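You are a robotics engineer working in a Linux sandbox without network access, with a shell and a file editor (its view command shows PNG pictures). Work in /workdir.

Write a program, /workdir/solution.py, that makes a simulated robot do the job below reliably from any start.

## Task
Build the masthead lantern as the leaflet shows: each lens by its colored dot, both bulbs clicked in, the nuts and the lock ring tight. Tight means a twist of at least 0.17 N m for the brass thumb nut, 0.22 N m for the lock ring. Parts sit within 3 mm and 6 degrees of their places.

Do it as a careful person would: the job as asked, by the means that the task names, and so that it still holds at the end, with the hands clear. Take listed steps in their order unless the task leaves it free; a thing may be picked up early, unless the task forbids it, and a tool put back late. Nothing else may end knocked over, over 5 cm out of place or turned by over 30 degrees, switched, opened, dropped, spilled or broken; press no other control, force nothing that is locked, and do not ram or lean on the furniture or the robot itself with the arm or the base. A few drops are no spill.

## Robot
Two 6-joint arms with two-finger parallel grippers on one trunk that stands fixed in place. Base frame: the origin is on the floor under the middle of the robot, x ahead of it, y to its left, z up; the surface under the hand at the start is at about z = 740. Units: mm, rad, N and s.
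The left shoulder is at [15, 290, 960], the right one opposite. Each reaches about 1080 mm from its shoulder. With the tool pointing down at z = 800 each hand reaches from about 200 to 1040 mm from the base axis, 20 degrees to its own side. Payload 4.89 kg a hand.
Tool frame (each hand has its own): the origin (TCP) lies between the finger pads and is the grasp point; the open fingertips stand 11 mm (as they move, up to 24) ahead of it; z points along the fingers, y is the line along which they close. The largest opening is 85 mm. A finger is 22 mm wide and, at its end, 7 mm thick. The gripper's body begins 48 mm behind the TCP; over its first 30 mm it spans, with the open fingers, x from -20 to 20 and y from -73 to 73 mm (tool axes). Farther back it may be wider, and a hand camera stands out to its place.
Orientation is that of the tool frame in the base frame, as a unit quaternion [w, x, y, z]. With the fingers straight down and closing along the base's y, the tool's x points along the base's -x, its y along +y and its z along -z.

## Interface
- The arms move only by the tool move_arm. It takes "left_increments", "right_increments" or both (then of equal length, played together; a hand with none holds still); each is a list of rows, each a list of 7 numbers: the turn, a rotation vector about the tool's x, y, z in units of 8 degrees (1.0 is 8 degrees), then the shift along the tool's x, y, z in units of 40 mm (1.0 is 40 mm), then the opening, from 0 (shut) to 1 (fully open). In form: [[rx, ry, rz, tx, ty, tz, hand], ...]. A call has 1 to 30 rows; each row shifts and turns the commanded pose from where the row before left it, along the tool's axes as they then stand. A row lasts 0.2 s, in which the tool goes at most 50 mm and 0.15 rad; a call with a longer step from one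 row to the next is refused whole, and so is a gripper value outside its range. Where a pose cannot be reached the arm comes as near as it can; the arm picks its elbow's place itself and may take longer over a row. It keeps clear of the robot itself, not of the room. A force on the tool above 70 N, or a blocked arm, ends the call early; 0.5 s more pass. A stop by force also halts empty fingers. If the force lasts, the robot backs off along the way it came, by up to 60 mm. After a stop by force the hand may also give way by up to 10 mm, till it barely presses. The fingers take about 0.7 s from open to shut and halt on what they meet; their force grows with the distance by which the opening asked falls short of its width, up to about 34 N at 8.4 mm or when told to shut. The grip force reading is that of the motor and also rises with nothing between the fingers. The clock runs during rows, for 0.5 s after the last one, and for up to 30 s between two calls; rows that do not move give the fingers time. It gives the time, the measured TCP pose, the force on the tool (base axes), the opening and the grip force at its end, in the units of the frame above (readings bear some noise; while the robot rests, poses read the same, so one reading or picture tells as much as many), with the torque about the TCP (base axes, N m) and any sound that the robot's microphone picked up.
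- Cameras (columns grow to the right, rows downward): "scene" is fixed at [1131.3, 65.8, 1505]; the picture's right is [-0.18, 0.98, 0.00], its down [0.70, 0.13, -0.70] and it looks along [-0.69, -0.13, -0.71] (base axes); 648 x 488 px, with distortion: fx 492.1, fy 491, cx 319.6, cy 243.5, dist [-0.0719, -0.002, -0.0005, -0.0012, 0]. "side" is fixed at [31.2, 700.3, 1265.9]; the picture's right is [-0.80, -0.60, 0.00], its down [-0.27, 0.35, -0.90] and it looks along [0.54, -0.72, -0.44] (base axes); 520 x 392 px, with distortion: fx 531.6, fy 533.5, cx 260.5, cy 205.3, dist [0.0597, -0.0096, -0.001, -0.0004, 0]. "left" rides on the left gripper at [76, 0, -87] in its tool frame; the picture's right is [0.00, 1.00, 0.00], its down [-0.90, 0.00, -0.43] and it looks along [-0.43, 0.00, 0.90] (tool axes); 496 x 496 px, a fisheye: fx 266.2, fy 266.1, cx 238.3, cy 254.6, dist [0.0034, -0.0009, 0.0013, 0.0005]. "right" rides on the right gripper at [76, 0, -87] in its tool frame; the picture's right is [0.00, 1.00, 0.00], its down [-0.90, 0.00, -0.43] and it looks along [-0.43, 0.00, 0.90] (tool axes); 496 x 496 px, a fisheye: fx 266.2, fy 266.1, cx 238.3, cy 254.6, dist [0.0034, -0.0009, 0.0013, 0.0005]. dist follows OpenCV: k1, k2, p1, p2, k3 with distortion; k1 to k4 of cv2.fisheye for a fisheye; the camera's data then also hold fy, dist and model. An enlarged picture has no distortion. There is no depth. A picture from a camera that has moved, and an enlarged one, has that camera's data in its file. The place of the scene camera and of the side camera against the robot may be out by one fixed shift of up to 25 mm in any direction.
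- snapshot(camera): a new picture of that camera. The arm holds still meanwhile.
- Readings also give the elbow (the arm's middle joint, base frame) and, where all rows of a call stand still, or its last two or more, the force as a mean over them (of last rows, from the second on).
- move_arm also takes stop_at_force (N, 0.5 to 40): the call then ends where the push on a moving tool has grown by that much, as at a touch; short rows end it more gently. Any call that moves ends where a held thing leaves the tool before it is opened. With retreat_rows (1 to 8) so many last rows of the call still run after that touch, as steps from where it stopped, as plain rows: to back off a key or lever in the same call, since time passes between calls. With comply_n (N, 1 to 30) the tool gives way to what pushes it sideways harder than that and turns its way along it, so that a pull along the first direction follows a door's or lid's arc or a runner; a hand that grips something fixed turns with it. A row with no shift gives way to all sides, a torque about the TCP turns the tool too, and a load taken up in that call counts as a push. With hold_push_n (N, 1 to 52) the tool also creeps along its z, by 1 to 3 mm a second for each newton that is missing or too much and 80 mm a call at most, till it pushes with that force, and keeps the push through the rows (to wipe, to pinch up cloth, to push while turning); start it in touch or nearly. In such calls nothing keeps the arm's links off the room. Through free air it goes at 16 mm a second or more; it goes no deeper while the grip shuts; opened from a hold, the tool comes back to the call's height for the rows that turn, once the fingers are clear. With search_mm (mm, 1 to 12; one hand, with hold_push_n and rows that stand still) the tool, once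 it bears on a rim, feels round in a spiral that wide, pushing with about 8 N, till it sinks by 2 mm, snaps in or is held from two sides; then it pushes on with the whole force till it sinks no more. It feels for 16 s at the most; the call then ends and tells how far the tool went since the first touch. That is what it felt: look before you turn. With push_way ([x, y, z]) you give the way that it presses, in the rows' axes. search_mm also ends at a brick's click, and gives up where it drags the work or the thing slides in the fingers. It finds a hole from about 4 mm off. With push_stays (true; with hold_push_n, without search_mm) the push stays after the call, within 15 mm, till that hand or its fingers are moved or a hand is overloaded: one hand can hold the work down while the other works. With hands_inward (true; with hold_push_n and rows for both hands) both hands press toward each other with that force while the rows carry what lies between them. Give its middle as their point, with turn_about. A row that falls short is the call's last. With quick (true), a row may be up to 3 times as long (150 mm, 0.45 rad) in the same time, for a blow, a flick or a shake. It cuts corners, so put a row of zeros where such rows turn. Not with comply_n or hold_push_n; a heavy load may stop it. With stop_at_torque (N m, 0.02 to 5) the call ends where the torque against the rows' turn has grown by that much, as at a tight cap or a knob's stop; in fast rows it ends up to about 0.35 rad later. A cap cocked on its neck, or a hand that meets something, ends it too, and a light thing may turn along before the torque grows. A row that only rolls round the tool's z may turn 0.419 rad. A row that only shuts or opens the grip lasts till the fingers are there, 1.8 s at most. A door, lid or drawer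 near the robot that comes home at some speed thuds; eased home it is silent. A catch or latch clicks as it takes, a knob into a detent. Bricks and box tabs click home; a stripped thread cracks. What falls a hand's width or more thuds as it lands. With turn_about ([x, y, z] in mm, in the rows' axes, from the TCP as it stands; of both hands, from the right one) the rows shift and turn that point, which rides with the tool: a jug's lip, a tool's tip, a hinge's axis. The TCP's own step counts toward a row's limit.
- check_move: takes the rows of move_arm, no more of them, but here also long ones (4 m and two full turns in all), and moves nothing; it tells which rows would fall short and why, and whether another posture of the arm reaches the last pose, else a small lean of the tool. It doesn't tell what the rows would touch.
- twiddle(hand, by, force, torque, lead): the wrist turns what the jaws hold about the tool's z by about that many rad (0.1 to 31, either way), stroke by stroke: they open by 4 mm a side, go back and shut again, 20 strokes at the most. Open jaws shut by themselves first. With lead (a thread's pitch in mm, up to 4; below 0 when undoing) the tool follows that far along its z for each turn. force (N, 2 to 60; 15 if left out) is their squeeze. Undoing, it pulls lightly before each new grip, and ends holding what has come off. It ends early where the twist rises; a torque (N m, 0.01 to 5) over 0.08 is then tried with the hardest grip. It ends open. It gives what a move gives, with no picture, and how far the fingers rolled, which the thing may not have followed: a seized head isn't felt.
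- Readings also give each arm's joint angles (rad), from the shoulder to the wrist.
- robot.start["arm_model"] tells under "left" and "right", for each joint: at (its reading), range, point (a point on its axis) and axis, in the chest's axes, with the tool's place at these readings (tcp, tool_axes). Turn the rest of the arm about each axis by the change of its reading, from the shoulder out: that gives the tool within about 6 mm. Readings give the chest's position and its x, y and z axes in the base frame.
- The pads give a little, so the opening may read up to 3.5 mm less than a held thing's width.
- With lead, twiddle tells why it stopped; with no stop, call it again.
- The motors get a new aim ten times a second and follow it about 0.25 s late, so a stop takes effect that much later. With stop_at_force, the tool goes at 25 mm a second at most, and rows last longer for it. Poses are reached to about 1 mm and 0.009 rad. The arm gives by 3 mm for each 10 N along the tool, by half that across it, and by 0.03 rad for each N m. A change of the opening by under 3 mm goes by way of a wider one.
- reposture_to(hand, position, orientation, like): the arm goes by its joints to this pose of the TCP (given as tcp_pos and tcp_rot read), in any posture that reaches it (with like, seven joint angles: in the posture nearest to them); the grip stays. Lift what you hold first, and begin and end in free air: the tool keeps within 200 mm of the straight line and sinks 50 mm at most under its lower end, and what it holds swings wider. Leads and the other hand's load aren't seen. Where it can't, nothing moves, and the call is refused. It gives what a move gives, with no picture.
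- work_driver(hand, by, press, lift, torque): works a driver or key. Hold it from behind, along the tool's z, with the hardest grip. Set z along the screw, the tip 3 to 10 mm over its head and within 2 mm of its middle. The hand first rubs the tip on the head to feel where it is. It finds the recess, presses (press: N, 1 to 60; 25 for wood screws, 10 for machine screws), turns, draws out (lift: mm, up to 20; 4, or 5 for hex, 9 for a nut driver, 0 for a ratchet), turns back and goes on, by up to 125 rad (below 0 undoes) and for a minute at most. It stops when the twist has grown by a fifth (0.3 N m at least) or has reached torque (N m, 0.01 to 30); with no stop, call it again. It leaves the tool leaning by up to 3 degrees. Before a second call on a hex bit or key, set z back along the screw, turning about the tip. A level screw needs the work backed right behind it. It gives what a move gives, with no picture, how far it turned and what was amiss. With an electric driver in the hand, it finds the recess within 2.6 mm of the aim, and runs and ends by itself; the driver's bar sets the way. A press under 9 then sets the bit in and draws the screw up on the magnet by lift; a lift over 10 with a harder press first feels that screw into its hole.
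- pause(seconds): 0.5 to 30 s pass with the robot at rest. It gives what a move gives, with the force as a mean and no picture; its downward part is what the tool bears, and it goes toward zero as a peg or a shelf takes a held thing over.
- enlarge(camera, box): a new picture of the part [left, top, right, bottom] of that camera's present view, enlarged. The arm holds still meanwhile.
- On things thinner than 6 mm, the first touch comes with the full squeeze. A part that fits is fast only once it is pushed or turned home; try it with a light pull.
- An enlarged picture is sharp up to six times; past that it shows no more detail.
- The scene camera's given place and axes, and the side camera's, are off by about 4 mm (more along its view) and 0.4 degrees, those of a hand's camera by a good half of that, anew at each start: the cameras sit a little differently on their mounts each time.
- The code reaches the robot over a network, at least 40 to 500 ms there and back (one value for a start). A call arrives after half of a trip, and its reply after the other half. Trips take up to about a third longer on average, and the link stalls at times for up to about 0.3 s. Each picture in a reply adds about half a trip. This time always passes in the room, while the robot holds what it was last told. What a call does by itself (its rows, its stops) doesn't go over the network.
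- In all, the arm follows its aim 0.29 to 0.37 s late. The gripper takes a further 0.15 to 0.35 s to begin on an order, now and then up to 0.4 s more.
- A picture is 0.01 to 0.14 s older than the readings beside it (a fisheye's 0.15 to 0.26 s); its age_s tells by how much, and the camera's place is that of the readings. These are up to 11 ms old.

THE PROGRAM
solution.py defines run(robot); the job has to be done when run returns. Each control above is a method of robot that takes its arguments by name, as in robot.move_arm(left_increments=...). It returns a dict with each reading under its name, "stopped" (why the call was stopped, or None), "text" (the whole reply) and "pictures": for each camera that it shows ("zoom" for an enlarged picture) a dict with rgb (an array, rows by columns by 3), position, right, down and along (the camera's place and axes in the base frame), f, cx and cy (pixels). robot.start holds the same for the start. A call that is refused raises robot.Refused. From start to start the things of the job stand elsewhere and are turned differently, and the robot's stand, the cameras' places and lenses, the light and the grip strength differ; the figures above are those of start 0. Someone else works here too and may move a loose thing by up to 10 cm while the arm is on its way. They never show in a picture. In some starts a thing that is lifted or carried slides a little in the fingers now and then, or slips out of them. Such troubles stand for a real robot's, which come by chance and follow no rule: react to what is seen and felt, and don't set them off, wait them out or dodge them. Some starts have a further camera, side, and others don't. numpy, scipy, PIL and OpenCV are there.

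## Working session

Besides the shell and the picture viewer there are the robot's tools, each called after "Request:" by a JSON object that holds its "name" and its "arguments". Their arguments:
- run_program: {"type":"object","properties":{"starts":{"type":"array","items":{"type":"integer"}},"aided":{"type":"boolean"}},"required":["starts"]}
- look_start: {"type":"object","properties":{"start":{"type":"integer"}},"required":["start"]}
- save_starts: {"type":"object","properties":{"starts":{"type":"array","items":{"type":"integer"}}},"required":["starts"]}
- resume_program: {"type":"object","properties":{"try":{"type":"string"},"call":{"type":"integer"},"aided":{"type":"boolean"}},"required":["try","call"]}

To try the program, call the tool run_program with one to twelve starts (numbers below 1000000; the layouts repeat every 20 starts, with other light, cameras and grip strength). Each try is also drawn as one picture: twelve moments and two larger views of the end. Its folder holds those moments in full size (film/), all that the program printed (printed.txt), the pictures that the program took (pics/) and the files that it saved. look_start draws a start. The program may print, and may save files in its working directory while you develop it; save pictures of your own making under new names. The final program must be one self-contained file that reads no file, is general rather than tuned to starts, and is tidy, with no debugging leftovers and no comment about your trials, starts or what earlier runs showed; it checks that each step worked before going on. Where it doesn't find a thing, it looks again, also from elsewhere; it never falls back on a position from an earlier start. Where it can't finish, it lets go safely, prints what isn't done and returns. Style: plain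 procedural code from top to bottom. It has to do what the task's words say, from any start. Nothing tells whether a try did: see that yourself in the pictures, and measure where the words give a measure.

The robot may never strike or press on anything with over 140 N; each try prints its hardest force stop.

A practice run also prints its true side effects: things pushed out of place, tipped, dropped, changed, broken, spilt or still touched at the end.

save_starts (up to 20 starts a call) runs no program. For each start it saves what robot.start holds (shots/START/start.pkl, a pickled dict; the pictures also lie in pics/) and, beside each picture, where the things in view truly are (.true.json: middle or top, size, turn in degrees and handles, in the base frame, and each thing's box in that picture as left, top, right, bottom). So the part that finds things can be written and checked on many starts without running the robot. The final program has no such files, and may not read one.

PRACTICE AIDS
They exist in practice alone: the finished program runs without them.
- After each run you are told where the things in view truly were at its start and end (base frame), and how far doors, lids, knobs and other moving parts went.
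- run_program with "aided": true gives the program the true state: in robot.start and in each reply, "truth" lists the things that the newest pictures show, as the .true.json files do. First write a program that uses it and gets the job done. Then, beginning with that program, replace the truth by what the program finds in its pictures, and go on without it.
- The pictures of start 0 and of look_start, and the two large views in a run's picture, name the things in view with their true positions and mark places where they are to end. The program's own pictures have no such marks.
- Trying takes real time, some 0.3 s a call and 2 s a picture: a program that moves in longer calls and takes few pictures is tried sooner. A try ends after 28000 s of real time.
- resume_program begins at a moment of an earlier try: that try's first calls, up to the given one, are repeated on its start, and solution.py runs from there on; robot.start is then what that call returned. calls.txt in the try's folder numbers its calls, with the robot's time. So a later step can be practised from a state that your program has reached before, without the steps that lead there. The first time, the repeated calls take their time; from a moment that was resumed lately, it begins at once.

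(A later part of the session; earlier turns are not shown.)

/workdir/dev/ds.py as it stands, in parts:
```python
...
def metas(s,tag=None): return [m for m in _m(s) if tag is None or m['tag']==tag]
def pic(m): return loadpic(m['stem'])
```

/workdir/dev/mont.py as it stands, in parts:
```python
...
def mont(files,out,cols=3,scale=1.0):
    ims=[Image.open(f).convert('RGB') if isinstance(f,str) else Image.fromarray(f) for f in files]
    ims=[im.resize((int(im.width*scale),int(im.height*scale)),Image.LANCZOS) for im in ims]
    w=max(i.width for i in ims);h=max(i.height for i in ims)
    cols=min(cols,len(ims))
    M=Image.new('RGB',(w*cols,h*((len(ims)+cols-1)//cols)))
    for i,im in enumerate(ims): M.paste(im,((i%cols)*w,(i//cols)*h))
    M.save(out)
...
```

```bash
cd /workdir && cat dev/src/b_fit.py dev/src/c_find.py
```

```text
# ---------------------------------------------------------------- fitting shapes to pictures

# A view is a dict: the picture (rgb), the camera's pose (eye) and lens (f, centre), the hand
# that took it and that hand's pose (tool) and opening.


def project(view, points):
    seen = apply(inv(view["eye"]), points)
    return seen[..., :2] / np.maximum(seen[..., 2:], 1) * view["f"] + view["centre"]


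def sample(image, pixels):
    pixels = pixels.astype(np.float32)
    return cv2.remap(image, pixels[..., 0], pixels[..., 1], cv2.INTER_LINEAR, borderMode=cv2.BORDER_REPLICATE)


def in_picture(view, pixels):
    return ((pixels > 2) & (pixels < np.array(view["rgb"].shape[1::-1]) - 3)).all(-1)


def visible_edges(name, pose, view, others):
    """The part's edge points that neither it, the hand nor the others (shape, pose) hide."""
    eye = apply(inv(pose), view["eye"][:3, 3])
    points, directions = edge_points(SHAPES[name], eye)
    keep = np.flatnonzero(in_picture(view, project(view, apply(pose, points))))
    screens = [(SHAPES[name], pose, -0.15), *[(shape, at, 0.5) for shape, at in others],
               (hand_shape(view["opening"]), view["tool"], 0.7)]
    steps = np.r_[0.6, 1.3, np.arange(2, 20, 1.5), np.arange(20, 80, 3)]
    for shape, at, margin in screens:
        rays = eye - points[keep]
        lengths = norm(rays, axis=1, keepdims=True)
        start = np.maximum(lengths - 140, 0) if at is view["tool"] else 0
        along = points[keep, None] + rays[:, None] * ((start + steps) / lengths)[..., None]
        keep = keep[(outside(shape, apply(inv(at) @ pose, along)) > margin).all(1)]
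    return points[keep], directions[keep]


def match_edges(view, pose, points, directions, reach):
    """For each edge point: the likeliest edge pixel within reach, the normal (mm per pixel), a weight."""
    if not len(points):
        return np.zeros((0, 2)), np.zeros((0, 2)), np.zeros(0)
    world = apply(pose, points)
    pixels = project(view, world)
    along = project(view, apply(pose, points + 0.1 * directions)) - pixels
    stretch = norm(along, axis=1) + 1e-9
    along /= stretch[:, None]
    normal = along[:, ::-1] * [1, -1]
    scale = view["f"] / apply(inv(view["eye"]), world)[:, 2]
    window = np.maximum(reach * scale, 2.0)[:, None]
    offsets = np.arange(-np.ceil(window.max()) - 2, np.ceil(window.max()) + 3)
    across = pixels[:, None] + normal[:, None] * offsets[:, None]
    profile = sum(sample(view["smooth"], across + side * along[:, None]) for side in (-1.5, 0, 1.5)) / 3
    slope = norm(np.gradient(profile, axis=1), axis=2)
    sideways = norm(sample(view["smooth"], across + along[:, None])
                    - sample(view["smooth"], across - along[:, None]), axis=2) / 2
    contrast = np.maximum(slope - sideways, 0) / (profile.mean(2) + 25)
    before, here, after = slope[:, :-2], slope[:, 1:-1], slope[:, 2:]
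    peaks = contrast[:, 1:-1] * ((here > before) & (here >= after) & (abs(offsets[1:-1]) <= window))
    best = np.arange(len(points)), (np.sqrt(peaks) * np.exp(-(offsets[1:-1] / window) ** 2)).argmax(1)
    bend = np.minimum(before[best] - 2 * here[best] + after[best], -1e-6)
    found = offsets[1:-1][best[1]] + np.clip((before[best] - after[best]) / (2 * bend), -0.5, 0.5)
    weight = np.clip((peaks[best] - 0.015) / 0.04, 0, 1)
    return pixels + normal * found[:, None], normal / scale[:, None], weight


def misfit(view, pose, points, match):
    pixels, normal, _ = match
    return ((project(view, apply(pose, points)) - pixels) * normal).sum(1)


def fit(name, guess, views, doubt, reach=3.0, others=(), about=None):
    """Refines a pose on the edges in the views; gives it and the share of its edges that show.

    `doubt` is how far the guess may be off, about and along the axes of `about` (if left out,
    the room's axes at the part's middle).
    """
    about = shift(*middle_of(name, guess)) if about is None else about
    within = inv(about) @ guess
    six, doubt = np.zeros(6), np.maximum(doubt, 1e-5)
    nudges = np.diag([1e-4] * 3 + [1e-2] * 3)
    for step, window in enumerate(np.r_[np.geomspace(reach, 0.8, 6), 0.8]):
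        poses = [about @ twist(six + nudge) @ within for nudge in [0, *nudges]]
        if step % 4 == 0:
            edges = [visible_edges(name, poses[0], view, others) for view in views]
        matches = [match_edges(view, poses[0], *edge, window) for view, edge in zip(views, edges)]
        strength = np.concatenate([match[2] for match in matches])
        if len(strength) < 12:
            return guess, 0.0
        error, *nudged = [np.concatenate([misfit(view, pose, edge[0], match)
                                          for view, edge, match in zip(views, edges, matches)]) for pose in poses]
        slopes = (nudged - error).T / nudges.diagonal()
        for _ in range(4):
            weight = 5 * strength / (1 + (error / (0.35 * window)) ** 2)
            change = np.linalg.solve(slopes.T * weight @ slopes + np.diag(doubt ** -2),
                                     -slopes.T @ (weight * error) - six / doubt ** 2)
            six, error = six + change, error + slopes @ change
    return about @ twist(six) @ within, float(np.mean(strength * np.exp(-(error / 0.7) ** 2)))


NOMINAL_MOUNT = shift(76, 0, -87) @ turn(y=radians(-25.5)) @ turn(z=pi / 2)


def fit_mount(views, base):
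    """The camera's true pose on its hand, and the base's pose, from views of the base."""
    sightings = []
    for view in views:
        pose, found = fit("base", base, [view], [0, 0, 0.1, 5, 5, 5], 9)
        points, directions = visible_edges("base", pose, view, ())
        pixels, normal, weight = match_edges(view, pose, points, directions, 0.8)
        on_dot = points[:, 2] == 21
        if found > 0.4:
            sightings.append((view, points, (pixels, normal, weight * np.where(on_dot, 3, 0.3))))
    if len(sightings) < len(views) - 1:
        return None

    def errors(x):
        mount, pose = NOMINAL_MOUNT @ twist(x[:6]), base @ twist([0, 0, *x[6:], 0])
        return np.concatenate([x[:6] / [0.003, 0.003, 0.003, 2, 2, 3]] + [
            misfit({**view, "eye": view["tool"] @ mount}, pose, points, match) * np.sqrt(match[2])
            for view, points, match in sightings])

    x = least_squares(errors, np.zeros(9), loss="soft_l1", f_scale=0.3, x_scale="jac").x
    return NOMINAL_MOUNT @ twist(x[:6]), base @ twist([0, 0, *x[6:], 0])


# ---------------------------------------------------------------- finding parts by colour and outline

COLOUR = {"base": "pale", "wide bulb": "bulb", "screen": "dark", "red lens": "red", "green lens": "green",
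          "white lens": "pale", "deck": "dark", "nut": "brass", "slim bulb": "bulb", "seal": "orange",
          "dome": "pale", "lock ring": "pale"}
MIRRORING_SIDES = ("base", "lock ring", "wide bulb", "slim bulb")


def ramp(value, zero, one):
    return np.clip((value - zero) / (one - zero), 0, 1)


def colours(view):
    """How well each pixel matches each colour, judged against the table's wood in the same picture."""
    if "colours" not in view:
        red, green, blue = np.moveaxis(np.log(view["smooth"] + 4), 2, 0)
        tones = np.stack([red - green, green - blue, green], -1)
        woody = (abs(tones[..., 0] - 0.26) < 0.2) & (abs(tones[..., 1] - 0.47) < 0.25) & (green > 3.5)
        wood = np.median(tones[woody], 0) if woody.any() else np.float32([0.25, 0.4, 4.6])
        ruddy, yellow, light = np.moveaxis(tones - wood, 2, 0)
        grey = ramp(yellow, -0.12, -0.25) * ramp(abs(ruddy - 0.55 * yellow), 0.25, 0.12)
        pale = grey * ramp(light, -0.65, -0.35)
        brass = ramp(yellow, 0.2, 0.4) * ramp(ruddy - 0.35 * yellow, 0.05, -0.1) * ramp(ruddy, -0.45, -0.3)
        dark = ramp(light - 0.35 * grey, -0.4, -0.85) * ramp(abs(ruddy), 0.55, 0.4) * ramp(yellow, 0.4, 0.15)
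        view["colours"] = {
            "wood": ramp(np.hypot(ruddy, yellow), 0.24, 0.16) * ramp(light, -0.8, -0.5),
            "red": ramp(ruddy, 0.1, 0.35) * ramp(yellow, 0.1, -0.05),
            "green": ramp(ruddy, -0.25, -0.4) * ramp(ruddy - 0.55 * yellow, -0.1, -0.25),
            "orange": ramp(ruddy, 0.28, 0.42) * ramp(yellow, 0.05, 0.2) * ramp(ruddy - 0.5 * yellow, 0, 0.12),
            "pale": pale, "brass": brass, "bulb": np.maximum(pale, 0.5 * brass), "dark": dark}
    return view["colours"]


def from_above(view, image, centre, half, height=TABLE):
    """The image laid on a level plane, at a pixel a mm: rows along x, columns along y."""
    steps = np.arange(-half, half + 1)
    x, y = np.meshgrid(centre[0] + steps, centre[1] + steps, indexing="ij")
    pixels = project(view, np.stack([x, y, np.full(x.shape, height)], -1))
    return sample(image, pixels) * in_picture(view, pixels)


def resting_poses(name, steps):
    """For each way in which the part can rest (standing first): its poses, turned all round."""
    standing = [turn(z=2 * pi * step / steps) for step in range(steps)]
    if name == "screen":
        rests = [standing, [pose @ turn(y=0.12) @ turn(x=pi / 2) for pose in standing]]
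    elif name.endswith("lens"):
        rests = [standing] + [[pose @ turn(y=side) for pose in standing[:steps // 2]] for side in (pi / 2, -pi / 2)]
    elif name in ("base", "deck", "seal"):
        rests = [standing[:1]]
    else:
        rests = [standing[:1], [pose @ turn(y=pi / 2) for pose in standing]]
    return [[shift(*-middle_of(name, pose)[:2], -heights_of(name, pose)[0]) @ pose for pose in poses]
            for poses in rests]


def silhouette(shape, pose, eye, centre, half, height):
    """What the shape covers of a level plane as seen from the eye, drawn as from_above does."""
    drawing = np.zeros((2 * half + 1, 2 * half + 1), np.uint8)
    for solid in shape:
        rays = apply(pose, cross_sections(solid)) - eye
        spots = eye[:2] + rays[..., :2] * (height - eye[2]) / rays[..., 2:] - centre + half
        spots = np.round(16 * spots[..., ::-1]).astype(np.int32)
        is_hollow = 10 < solid.inner < 100
        for piece in [spots[i:i + 2] for i in range(len(spots) - 1)] if is_hollow else [spots]:
            cv2.fillConvexPoly(drawing, cv2.convexHull(piece.reshape(-1, 2)), 1, shift=4)
    return drawing


def match_outlines(name, view, poses, centre, slack, ground=TABLE):
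    """Each resting pose at its best place within `slack` of the centre, as (score, pose), best first."""
    half, height = int(1.25 * radius_of(name)) + 6, ground + middle_of(name, poses[0])[2]
    own, wood = (from_above(view, colours(view)[colour], centre, half + slack, height)
                 for colour in (COLOUR[name], "wood"))
    busy = np.maximum(own, 0.6 * (1 - wood))
    matches = []
    for pose in poses:
        pose = shift(*centre, ground) @ pose
        seen_so = pose, view["eye"][:3, 3], centre, half, height
        body = silhouette(SHAPES[name], *seen_so)
        fringe = cv2.dilate(body, cv2.getStructuringElement(cv2.MORPH_ELLIPSE, (7, 7))) - body
        if name in MIRRORING_SIDES and pose[2, 2] > 0.9:
            body = silhouette([SHAPES[name][0]._replace(low=SHAPES[name][0].high)], *seen_so)
        inner, outer = (cv2.matchTemplate(image, np.float32(mask), cv2.TM_CCORR) / max(cv2.countNonZero(mask), 1)
                        for image, mask in ((own, body), (busy, fringe)))
        _, score, _, (column, row) = cv2.minMaxLoc(inner - outer)
        matches.append((score, shift(row - slack, column - slack) @ pose))
    return sorted(matches, key=lambda match: -match[0])


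def sightings(name, views):
    """Places where the part may be, as (score, pose), best first."""
    size, rests, found = int(1.4 * radius_of(name)), resting_poses(name, 16), []
    for view in views:
        table = np.zeros(view["rgb"].shape[:2], np.float32)
        plain = cv2.findNonZero(cv2.erode(np.uint8(colours(view)["wood"] > 0.9), np.ones((7, 7))))
        if plain is not None:
            cv2.fillConvexPoly(table, cv2.convexHull(plain), 1)
        half = int(1.1 * view["radius"])
        own, wood = (from_above(view, colours(view)[colour] * table, view["aim"], half, TABLE + 15)
                     for colour in (COLOUR[name], "wood"))
        crowd = cv2.GaussianBlur(own, (0, 0), size / 4) * ramp(cv2.blur(wood, (2 * size, 2 * size)), 0.3, 0.7)
        for _ in range(16):
            _, peak, _, (column, row) = cv2.minMaxLoc(crowd)
            if peak < 0.06:
                break
            cv2.circle(crowd, (column, row), int(0.65 * size) + 3, 0, -1)
            centre = view["aim"][:2] + [row - half, column - half]
            found += [(*match_outlines(name, view, poses, centre, size // 2 + 6)[0], view) for poses in rests]
    checked, kept = [], []
    for score, pose, view in sorted(found, key=lambda match: -match[0])[:30]:
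        if score > 0.2:
            pose, shown = fit(name, pose, [view], [0, 0, 0.2, 3, 3, 0], 4)
            checked.append((score * (shown + 0.1), pose))
    for score, pose in sorted(checked, key=lambda match: -match[0]):
        if score > 0.08 and all(norm((middle_of(name, pose) - middle_of(name, other))[:2]) > 18 for _, other in kept):
            kept.append((score, pose))
    return kept
```

```bash
cd /workdir && cat dev/mech.py dev/collect.py
```

```text
import numpy as np, cv2, pickle, sys
from scipy.spatial.transform import Rotation as Rot
S={'cmd':{},'grip':{'left':1.,'right':1.}}
DOWN=np.diag([-1.,1,-1])
def quatR(q): return Rot.from_quat([q[1],q[2],q[3],q[0]]).as_matrix()
def pose(h):
    r=S['r']; return np.array(r[h+'_tcp_pos'],float), quatR(r[h+'_tcp_rot'])
def Rz(a): return Rot.from_rotvec([0,0,a]).as_matrix()
def Ry(a): return Rot.from_rotvec([0,a,0]).as_matrix()
def rv(R): return Rot.from_matrix(R).as_rotvec()
def wrap(a): return (a+np.pi)%(2*np.pi)-np.pi
def heading(h,p):
    s=1 if h=='left' else -1
    d=np.array(p[:2])-[60,420*s]
    return np.arctan2(d[1],d[0])+s*np.arcsin(133/np.hypot(*d))
def yaw_of(R): return np.arctan2(-R[0,1],R[1,1])
STD=('time_s','left_','right_','chest','left joints','right joints','truth')
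def log(tag,h):
    r=S['r'];p,R=pose(h)
    extra=[l for l in r['text'].split('\n') if not l.startswith(STD)]
    print(f"{S['n']} t{r['time_s']} {tag}",p,'e',p-S['cmd'][h][0],np.degrees(rv(R@S['cmd'][h][1].T)),'F',r.get(h+'_mean force',r[h+'_ft_force']),r[h+'_moment'],'w',r[h+'_width'],r[h+'_grip_force'],r['stopped'] or '',extra or '',flush=True)
def call(name,**kw):
    S['n']=S.get('n',0)+1
    r=getattr(S['robot'],name)(**kw)
    if 'time_s' in r: S['r']=r
    return r
def sync(h):
    p,R=pose(h)
    S['cmd'][h]=(p,S['cmd'][h][1] if np.linalg.norm(rv(R@S['cmd'][h][1].T))<0.008 else R)
def play(h,rows,tag='',**kw):
    rows=[[float(x) for x in r] for r in rows]
    for i in range(0,len(rows),30):
        r=call('move_arm',**{h+'_increments':rows[i:i+30]},**kw)
        log(tag,h)
        if r['stopped']: break
    if r['stopped'] or 'hold_push_n' in kw or 'comply_n' in kw or np.linalg.norm(pose(h)[0]-S['cmd'][h][0])>8: sync(h)
    return r
def rows_to(h,p1,R1,step=40):
    p0,R0=S['cmd'][h];p1=np.array(p1,float)
    h0,h1=heading(h,p0),heading(h,p1)
    y0,y1=h0+wrap(yaw_of(R0)-h0),h1+wrap(yaw_of(R1)-h1)
    A,B=Rz(-y0)@R0,Rz(-y1)@R1;w=rv(A.T@B)
    n=max(1,int(np.ceil(max(np.linalg.norm(p1-p0)/step,np.hypot(y1-y0,np.linalg.norm(w))/0.14))))
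    Rs=[Rz(y0+(y1-y0)*i/n)@A@Rot.from_rotvec(w*i/n).as_matrix() for i in range(n+1)]
    S['cmd'][h]=(p1,R1)
    return [[*(rv(Rs[i].T@Rs[i+1])/np.radians(8)),*(Rs[i].T@(p1-p0)/n/40),S['grip'][h]] for i in range(n)]
def still(h,n): return [[0,0,0,0,0,0,S['grip'][h]]]*n
def go(h,p,R=None,step=40,tag='go',**kw):
    return play(h,rows_to(h,p,S['cmd'][h][1] if R is None else R,step),tag,**kw)
def servo(h,p,R,tol=0.35):
    go(h,p,R,3,'sv')
    for i in range(10):
        e=np.array(p)-pose(h)[0]
        if np.hypot(*e[:2])<tol and abs(e[2])<1: break
        go(h,S['cmd'][h][0]+e*0.7,R,3,'sv')
def grip(h,w,tag='grip'):
    S['grip'][h]=w/85; return play(h,still(h,2),tag)
def tip(w): return 24-(57-np.sqrt(57**2-(w/2-5)**2))*13/14.07
def truth(name): return [t for t in S['r']['truth'] if t['name']==name]
def showtruth(*names):
    for n in names: print('   T',n,[(t['centre'],t['yaw'],t['tilt']) for t in truth(n)])
SAFE=920
def pick(h,xy,ztip,yaw,w,wopen):
    R=Rz(yaw)@DOWN
    S['grip'][h]=wopen/85
    go(h,[*xy,SAFE],R)
    z=ztip+tip(w)
    go(h,[*xy,z+40],R,10)
    go(h,[*xy,z],R,3,stop_at_force=8)
    servo(h,[*xy,z],R,0.5)
    grip(h,0)
    p=pose(h)[0]
    go(h,[*xy,SAFE],R,20)
    return p
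def park(h):
    p=S['cmd'][h][0]
    go(h,[p[0],p[1],max(p[2],SAFE+30)])
    go(h,[420,600 if h=='left' else -500,1000],DOWN)
def init(robot):
    S['robot']=robot; S['r']=robot.start
    sys.stdout=open('log.txt','w')
    np.set_printoptions(precision=1,suppress=True,linewidth=200)
    for h in('left','right'):
        p,R=pose(h)
        S['cmd'][h]=(p,R)
        S['grip'][h]=0 if robot.start[h+'_grip_force']>8 else min(1,robot.start[h+'_width']/85)
def put(h,xy,z,yaw,force,n,wopen,**kw):
    R=Rz(yaw)@DOWN
    go(h,[*xy,max(SAFE,z+20)],R)
    go(h,[*xy,z+12],R,8)
    servo(h,[*xy,z],R)
    for k in range(n): play(h,still(h,15),'push',hold_push_n=force,**kw)
    if wopen: release(h,wopen)
def release(h,wopen):
    grip(h,wopen)
    p=S['cmd'][h][0]
    go(h,p+[0,0,25],None,5)
    go(h,[p[0],p[1],max(SAFE,p[2]+50)])
def project(pic,P):
    P=np.atleast_2d(np.array(P,float))-pic['position']
    x,y,z=P@pic['right'],P@pic['down'],P@pic['along']
    r=np.hypot(x,y); th=np.arctan2(r,z); k=pic['dist']
    d=th*(1+k[0]*th**2+k[1]*th**4+k[2]*th**6+k[3]*th**8)/np.maximum(r,1e-9)
    return np.stack([x*d*pic['f']+pic['cx'],y*d*pic['fy']+pic['cy']],-1)
def camnow(h):
    p0=S['robot'].start['pictures'][h]
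    t0=np.array(S['robot'].start[h+'_tcp_pos']);R0=quatR(S['robot'].start[h+'_tcp_rot'])
    t,R=pose(h); M=R@R0.T
    c=dict(p0); c['position']=t+M@(p0['position']-t0)
    for k in('right','down','along'): c[k]=M@p0[k]
    return c
META=[]
def zoom(h,P,rad,tag,**info):
    c=camnow(h); P=np.array(P,float)
    u=project(c,P)[0]; r=c['f']*np.arctan(rad/np.linalg.norm(P-c['position']))
    box=[int(max(0,u[0]-r)),int(max(0,u[1]-r)),int(min(496,u[0]+r)),int(min(496,u[1]+r))]
    r=call('enlarge',camera=h,box=box)
    META.append(dict(n=S['n'],h=h,tag=tag,tcp=pose(h),w=S['r'][h+'_width'],truth=r['truth'],**info))
    pickle.dump(META,open('meta.pkl','wb'))
def goS(h,p,R,step=40): return play(h,rows_to(h,p,R,step)+still(h,2),'go')
U=lambda t:np.array([np.cos(t),np.sin(t)])
def T(i): return S['r']['truth'][i]
_log=log
def log(tag,h):
    _log(tag,h)
    tr=S['r']['truth'];old=S.get('old')
    if old and len(old)==len(tr):
        for i,(a,b) in enumerate(zip(old,tr)):
            if i!=S.get('held') and (np.linalg.norm(np.subtract(a['centre'],b['centre']))>2.5 or abs(a['tilt']-b['tilt'])>3): print('   MOVED',a['name'],a['centre'],a['yaw'],'->',b['centre'],b['yaw'],b['tilt'],'hand',S.get('oldp'),pose(h)[0])
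    if S.get('held') is not None:
        p,R=pose(h);t=T(S['held']);rel=R.T@(t['centre']-p)
        if 'rel' in S and (np.linalg.norm(rel-S['rel'][0])>1.8 or abs(t['tilt']-S['rel'][1])>1): print('   SLIP',tag,t['name'],S['rel'],rel,t['tilt'],t['centre'],'hand',S.get('oldp'),p,'w',S['r'][h+'_width'])
        S['rel']=(rel,t['tilt'])
    else: S.pop('rel',None)
    S['old']=tr;S['oldp']=pose(h)[0]
def base():
    t=truth('lantern base')[0];return np.array(t['centre'][:2]),np.radians(t['yaw']-90)
def use(h):
    if S.get('hand') not in(None,h): park(S['hand'])
    S['hand']=h
#        ztip w open entry seat force
SPEC={'wide bulb':(18,19,40,33.5,21,8),'light screen':(26,3,25,77.5,14,5),'red lens':(26,6,25,21,14,5),'green lens':(26,6,25,21,14,5),'white lens':(26,6,25,21,14,5),'lantern deck':(9,48,70,77.5,62.3,6),
'brass thumb nut':(3,24,42,77.5,74.5,4),'slim bulb':(21,16,36,107.3,93.5,12),'seal ring':(1.5,48,62,107.3,92,7),'lens dome':(18,42,60,107.3,100,6),'lock ring':(5,58,76,139,88,5)}
def graspof(i,ang,h):
    t=T(i);n=t['name'];c=np.array(t['centre'][:2]);d=np.radians(t['yaw']);B,a=base();s=a+np.radians(ang)
    if n=='light screen': return c-4*U(d),d+np.pi,B+38.4*U(s),s+np.pi
    if n.endswith('lens'):
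        mid=c+((31 if 'white' in n else 23)/2-2.9)*U(d)
        f=min((1,-1),key=lambda f:max(abs(wrap(d+f*np.pi/2-heading(h,mid))),abs(wrap(s+f*np.pi/2-heading(h,B)))))
        return mid,d+f*np.pi/2,B+54*U(s),s+f*np.pi/2
    if n=='lantern deck':
        y=wrap(d-np.pi/2-a)/2;return c,y,B,-y
    others=[np.array(o['centre'][:2]) for j,o in enumerate(S['r']['truth']) if j!=i]
    y=max(np.radians([0,30,-30,60,-60,90]),key=lambda y:min(70,min(np.linalg.norm(c+sg*35*U(y+np.pi/2)-o) for o in others for sg in(1,-1))))
    return c,y,B+(60.4*U(s) if 'nut' in n else 0),0
def part(i,ang):
    n=T(i)['name'];ztip,w,wo,entry,seat,force=SPEC[n]
    for attempt in range(4):
        h='left' if T(i)['centre'][1]>base()[0][1]+20 else 'right';use(h)
        xy,yaw,_,_=graspof(i,ang,h);z=T(i)['foot_top_z'][0]+ztip+tip(w);R=Rz(yaw)@DOWN
        S['grip'][h]=wo/85
        print('PART',n,attempt,h)
        go(h,[*xy,SAFE],R)
        goS(h,[*xy,T(i)['foot_top_z'][1]+55],R,15)
        zoom(h,T(i)['centre'],max(T(i)['size'])/2+30,'pick',i=i)
        if T(i)['tilt']>10 or T(i)['foot_top_z'][0]>757:
            go(h,[*xy,SAFE],R);print('  LYING',n);return
        xy2,yaw2,_,_=graspof(i,ang,h)
        if np.linalg.norm(xy2-xy)>2: go(h,[*xy,SAFE],R);continue
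        go(h,[*xy,z+2],R,5,stop_at_force=8)
        servo(h,[*xy,z],R,0.8)
        grip(h,0)
        if abs(S['r'][h+'_width']-w)>2:
            grip(h,wo);go(h,[*xy,SAFE],R);continue
        S['held']=i
        go(h,[*xy,z+15],R,5);go(h,[*xy,z+60],R,15)
        top=max(SAFE,740+entry+ztip+tip(w)+40) if entry<100 else 945
        go(h,[*xy,top],R,20)
        S['r']['truth'][i]['yaw']=S['robot'].start['truth'][i]['yaw']
        B,a=base();s=a+np.radians(ang)
        yaw2={'light screen':s+np.pi,'lantern deck':yaw+a-(np.radians(META[-1]['truth'][i]['yaw'])-np.pi/2)}.get(n,0)
        if n.endswith('lens'): yaw2=s+yaw-np.radians(META[-1]['truth'][i]['yaw'])
        R=Rz(yaw2)@DOWN
        goS(h,[*(B+95*U(yaw2)),950],R)
        zoom(h,[*(B+35*U(yaw2)),790],140,'high',i=i)
        if S['r'][h+'_width']<w-2.5: S['held']=None;print('  DROPPED');continue
        _,_,xy,_=graspof(i,ang,h)
        z=740+entry+3+ztip+tip(w)
        go(h,[*xy,top],R)
        zh=z+(43 if n.endswith('lens') else 25 if n in('seal ring','lens dome') else 0)
        goS(h,[*xy,zh+4],R,6)
        zoom(h,[*((B+xy)/2),zh-60],105,'hover',i=i)
        if S['r'][h+'_width']<w-2.5: S['held']=None;print('  DROPPED');go(h,[*xy,top],R);continue
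        servo(h,[*xy,z],R,0.45)
        for k in range(4):
            z0=pose(h)[0][2]
            r=play(h,still(h,25 if k==0 and entry-seat>40 else 10),'push',hold_push_n=force)
            if r[h+'_ft_force'][2]>force*.6: break
        ok=pose(h)[0][2]-ztip-tip(w)-740<seat+2
        if not ok:
            play(h,still(h,10),'search',hold_push_n=force,search_mm=3)
            ok=pose(h)[0][2]-ztip-tip(w)-740<seat+2
        print('  SEAT',n,ok,round(pose(h)[0][2]-ztip-tip(w)-740,1),T(i)['centre'],T(i)['tilt'])
        S['held']=None
        if 'nut' in n or 'lock' in n:
            for k in range(3):
                r=call('twiddle',hand=h,by=31,lead=1 if 'nut' in n else 2,force=15,torque=0.25 if 'nut' in n else 0.3);log('twiddle',h);sync(h)
                print('  T',T(i)['centre'],T(i)['yaw'],T(0)['centre'],T(0)['yaw'])
                if r['stopped']: break
        grip(h,w+11)
        p=S['cmd'][h][0];go(h,p+[0,0,30],None,6)
        goS(h,[p[0],p[1],950],None if 0 else S['cmd'][h][1])
        zoom(h,[*B,790],90,'check',i=i)
        return
def run(robot):
    init(robot)
    B,a=base()
    for h,sg in(('left',1),('right',-1)):
        use('right' if h=='left' else 'left');use(h)
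        for x,y in[(420,420),(700,420),(700,140),(420,140)]:
            goS(h,[x+76,130+sg*y,1070],DOWN);zoom(h,[x,130+sg*y,740],210,'survey')
        for yaw,tilt,hgt in[(0,0,300),(0,-25,220),(0,25,220),(120,0,200),(-120,0,200),(0,0,200)]:
            R=Rz(np.radians(yaw))@DOWN@Ry(np.radians(tilt));al=R@[-.26,0,.966]
            goS(h,np.r_[B,761]-al*hgt/-al[2]-R@[76,0,-87],R);zoom(h,[*B,770],85,'calib')
    idx=lambda n:[i for i,t in enumerate(S['r']['truth']) if t['name']==n]
    A=(0,112.5,-112.5)
    seq=[(idx('wide bulb')[0],0),*zip(idx('light screen'),A),(idx('red lens')[0],56.25),(idx('green lens')[0],-56.25),(idx('white lens')[0],180),(idx('lantern deck')[0],0),*zip(idx('brass thumb nut'),A)]+[(idx(n)[0],0) for n in('slim bulb','seal ring','lens dome','lock ring')]
    for i,ang in seq: part(i,ang)
    park(S['hand'])
```

```bash
cd /workdir && cat dev/lab.py dev/ds.py dev/mont.py py tmp/t8.py tmp/t6.py; ls runs; du -sh runs data shots; df -h . | tail -1
```

```text
import sys,glob; sys.path.insert(0,'/workdir/dev')
from ds import *; from mont import mont
np.set_printoptions(precision=2,suppress=True,linewidth=200)
for _f in sorted(glob.glob('/workdir/dev/src/*.py')): exec(compile(open(_f).read(),_f,'exec'))
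def given(p):
    E=np.eye(4);E[:3,:3]=Rotation.from_matrix(np.stack([p['right'],p['down'],p['along']],1)).as_matrix();E[:3,3]=p['position'];return E
CAL=pickle.load(open('/workdir/dev/cal.pkl','rb')) if os.path.exists('/workdir/dev/cal.pkl') else {}
def mkview(s,m,cal=True):
    p=pic(m);T=np.eye(4);T[:3,3],T[:3,:3]=m['tcp']
    v=dict(rgb=p['rgb'],f=p['f'],centre=np.array([p['cx'],p['cy']]),tool=T,opening=m['w'],hand=m['h'],eye=given(p),given=given(p))
    v['smooth']=cv2.GaussianBlur(v['rgb'].astype(np.float32),(0,0),0.8)
    if cal and (s,m['h']) in CAL: v['eye']=T@CAL[s,m['h']]
    if m['tag']=='survey': v['aim']=np.r_[T[0,3]-76,T[1,3],740];v['radius']=210
    return v
NAME={'lantern base':'base','light screen':'screen','lantern deck':'deck','seal ring':'seal','lens dome':'dome','brass thumb nut':'nut'}
def tpose(t):
    n=NAME.get(t['name'],t['name']);a=radians(t['yaw']);T=shift(*t['centre'][:2],t['foot_top_z'][0])
    if n in('base','deck'): return n,T@turn(z=a-pi/2)
    if n=='screen': return n,T@turn(z=a+pi)@shift(-18)
    if n.endswith('lens'): return n,T@turn(z=a)@shift((31 if 'white' in n else 23)/2-2.9)
    return n,T
def overlay(v,items,others=(),scale=2,crop=True,size=None):
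    im=cv2.resize(v['rgb'],None,fx=scale,fy=scale,interpolation=cv2.INTER_CUBIC);allu=[]
    for n,T in items:
        P,D=visible_edges(n,T,v,others)
        if not len(P): continue
        mt=match_edges(v,T,P,D,0.8);e=misfit(v,T,P,mt);q=mt[2]*np.exp(-(e/.7)**2)
        u=(project(v,apply(T,P))+.5)*scale-.5;allu.append(u)
        for (x,y),k in zip(u,q): cv2.circle(im,(int(x*16),int(y*16)),14,(0,255,255) if k>.5 else (255,0,255),-1,cv2.LINE_AA,4)
    if crop and allu:
        u=np.vstack(allu);c=(u.min(0)+u.max(0))/2;r=int((u.max(0)-u.min(0)).max()/2+25)
        im=cv2.getRectSubPix(im,(2*r,2*r),(float(c[0]),float(c[1])))
    return cv2.resize(im,(size,size),interpolation=cv2.INTER_AREA if size<len(im) else cv2.INTER_CUBIC) if size else im
import pickle,json,numpy as np,cv2,os,functools
STARTS=[0,1,2,3,4,5,7,8,10,11,14,19]
def loadpic(stem):
    j=json.load(open(stem+'.json'))
    p={k:(np.array(v,float) if isinstance(v,list) else v) for k,v in j.items() if k!='truth'}
    p['rgb']=cv2.imread(stem+'.png')[:,:,::-1].copy()
    return p
@functools.cache
def _m(s):
    M=pickle.load(open(f'/workdir/data/{s}/meta.pkl','rb'))
    for m,f in zip(M,sorted(f[:-4] for f in os.listdir(f'/workdir/data/{s}') if f.endswith('png'))): m['stem']=f'/workdir/data/{s}/{f}'
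    return M
def metas(s,tag=None): return [m for m in _m(s) if tag is None or m['tag']==tag]
def pic(m): return loadpic(m['stem'])
import sys
from PIL import Image
def mont(files,out,cols=3,scale=1.0):
    ims=[Image.open(f).convert('RGB') if isinstance(f,str) else Image.fromarray(f) for f in files]
    ims=[im.resize((int(im.width*scale),int(im.height*scale)),Image.LANCZOS) for im in ims]
    w=max(i.width for i in ims);h=max(i.height for i in ims)
    cols=min(cols,len(ims))
    M=Image.new('RGB',(w*cols,h*((len(ims)+cols-1)//cols)))
    for i,im in enumerate(ims): M.paste(im,((i%cols)*w,(i//cols)*h))
    M.save(out)
if __name__=='__main__':
    mont(sys.argv[4:],sys.argv[1],int(sys.argv[2]),float(sys.argv[3]))
#!/bin/sh
rm -f /workdir/tmp/a.png
OMP_NUM_THREADS=1 OPENBLAS_NUM_THREADS=1 PYTHONPATH=$PYTHONPATH:/workdir/dev exec python3 "$@"
from lab import *
import time
for s in map(int,sys.argv[1:]):
    ms=metas(s,'survey');V=[mkview(s,m) for m in ms];o=[];t0=time.time()
    for n in COLOUR:
        tr=[t for t in ms[0]['truth'] if tpose(t)[0]==n]
        K=sightings(n,V)
        o.append(n[:4]+n[-1]+' '+' '.join(('' if min(norm(middle_of(n,T)[:2]-t['centre'][:2]) for t in tr)<16 else 'x')+'%d'%(q*100)+('L' if tilt_of(T)>1 else '') for q,T in K[:len(tr)+1]))
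    print(s,'|'.join(o),'%.0fs'%(time.time()-t0))
from lab import *
from collections import defaultdict
R=defaultdict(list)
for s in STARTS:
    for m in metas(s):
        if m['tag'] in('pick','hover'):
            t=m['truth'][m['i']];n,T=tpose(t)
            if t['tilt']>1 or norm(T[:2,3]-m['tcp'][0][:2])>30: continue
            v=mkview(s,m);n2=n.replace('green','red')
            for mode,d in((('pick',[0,0,.05,2,2,0]),) if m['tag']=='pick' else (('hz0',[0,0,.05,2,2,0]),('hzf',[0,0,.05,2,2,3]))):
                T2,q=fit(n,T,[v],d,2);R[n2,mode].append(np.r_[v['tool'][:3,:3].T@(T2[:3,3]-T[:3,3]),q])
for k in sorted(R): a=np.array(R[k]);print(k,len(a),a.mean(0),a.std(0),a[:,3].min().round(2))
002_start0
003_start0
004_start0
005_start20
006_start20
006_start24
006_start39
007_start39
008_start20
009_start20
010_start20
011_start0
011_start1
011_start10
011_start11
011_start14
011_start19
011_start2
011_start3
011_start4
011_start5
011_start7
011_start8
012_start24
013_start24
501M	runs
263M	data
85M	shots
/dev/vda        252G  2.5G   79G   4% /
```

View /workdir/start0/pics/000_scene.png

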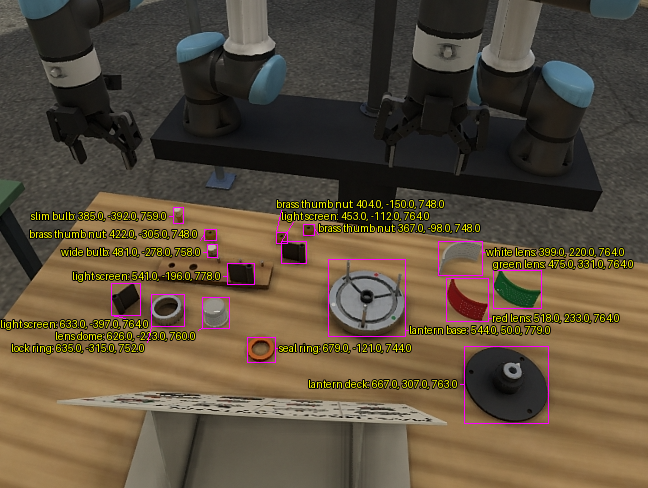

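```bash
cd /workdir && cat > tmp/u1.py <<'E'
from lab import *
s=int(sys.argv[1]);tag=sys.argv[2]
ms=metas(s,tag)
if len(sys.argv)>4: ms=[ms[int(i)] for i in sys.argv[4:]]
mont([pic(m)['rgb'] for m in ms],'tmp/a.png',4,float(sys.argv[3]))
E
./py tmp/u1.py 11 survey 0.9
```

```text
(no output)
```

View /workdir/tmp/a.png

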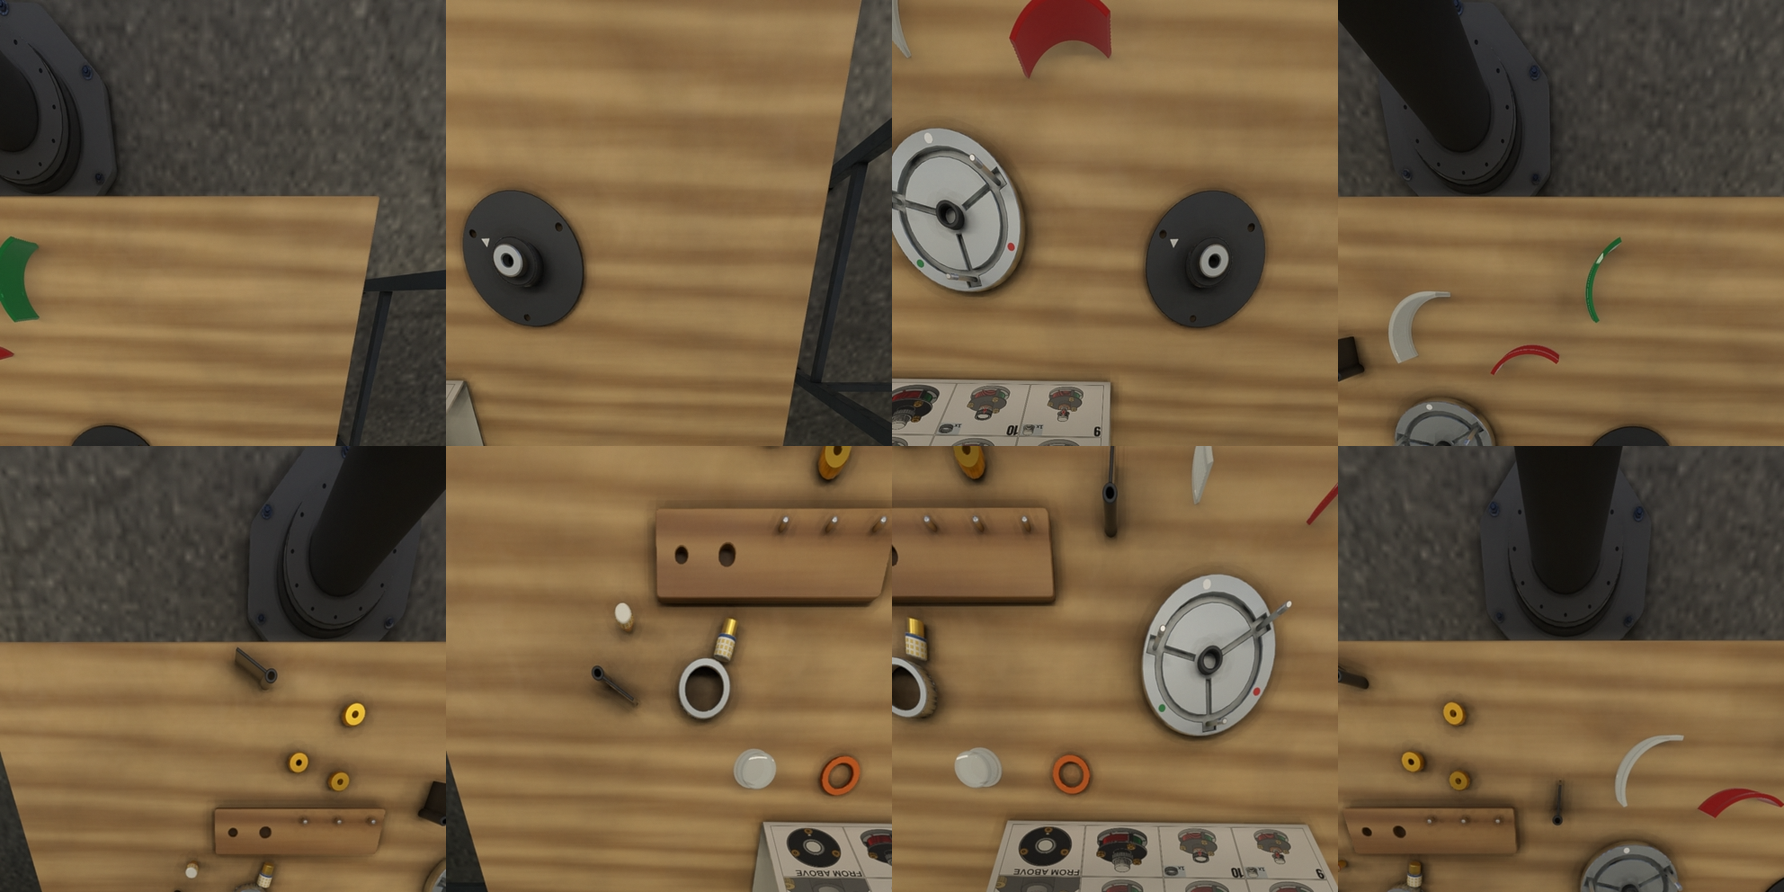

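```bash
cd /workdir && cat > tmp/u2.py <<'E'
from lab import *
s=int(sys.argv[1])
ims=[]
for tag in sys.argv[3:]:
    ms=metas(s,tag)
    seen=set();o=[]
    for m in ms:
        n=m['truth'][m['i']]['name']
        if n in seen: continue
        seen.add(n);o.append(pic(m)['rgb'])
    ims+=o+[np.zeros_like(o[0])]*(12-len(o))
mont(ims,'tmp/a.png',6,float(sys.argv[2]))
E
./py tmp/u2.py 3 0.62 pick hover check
```

```text
(no output)
```

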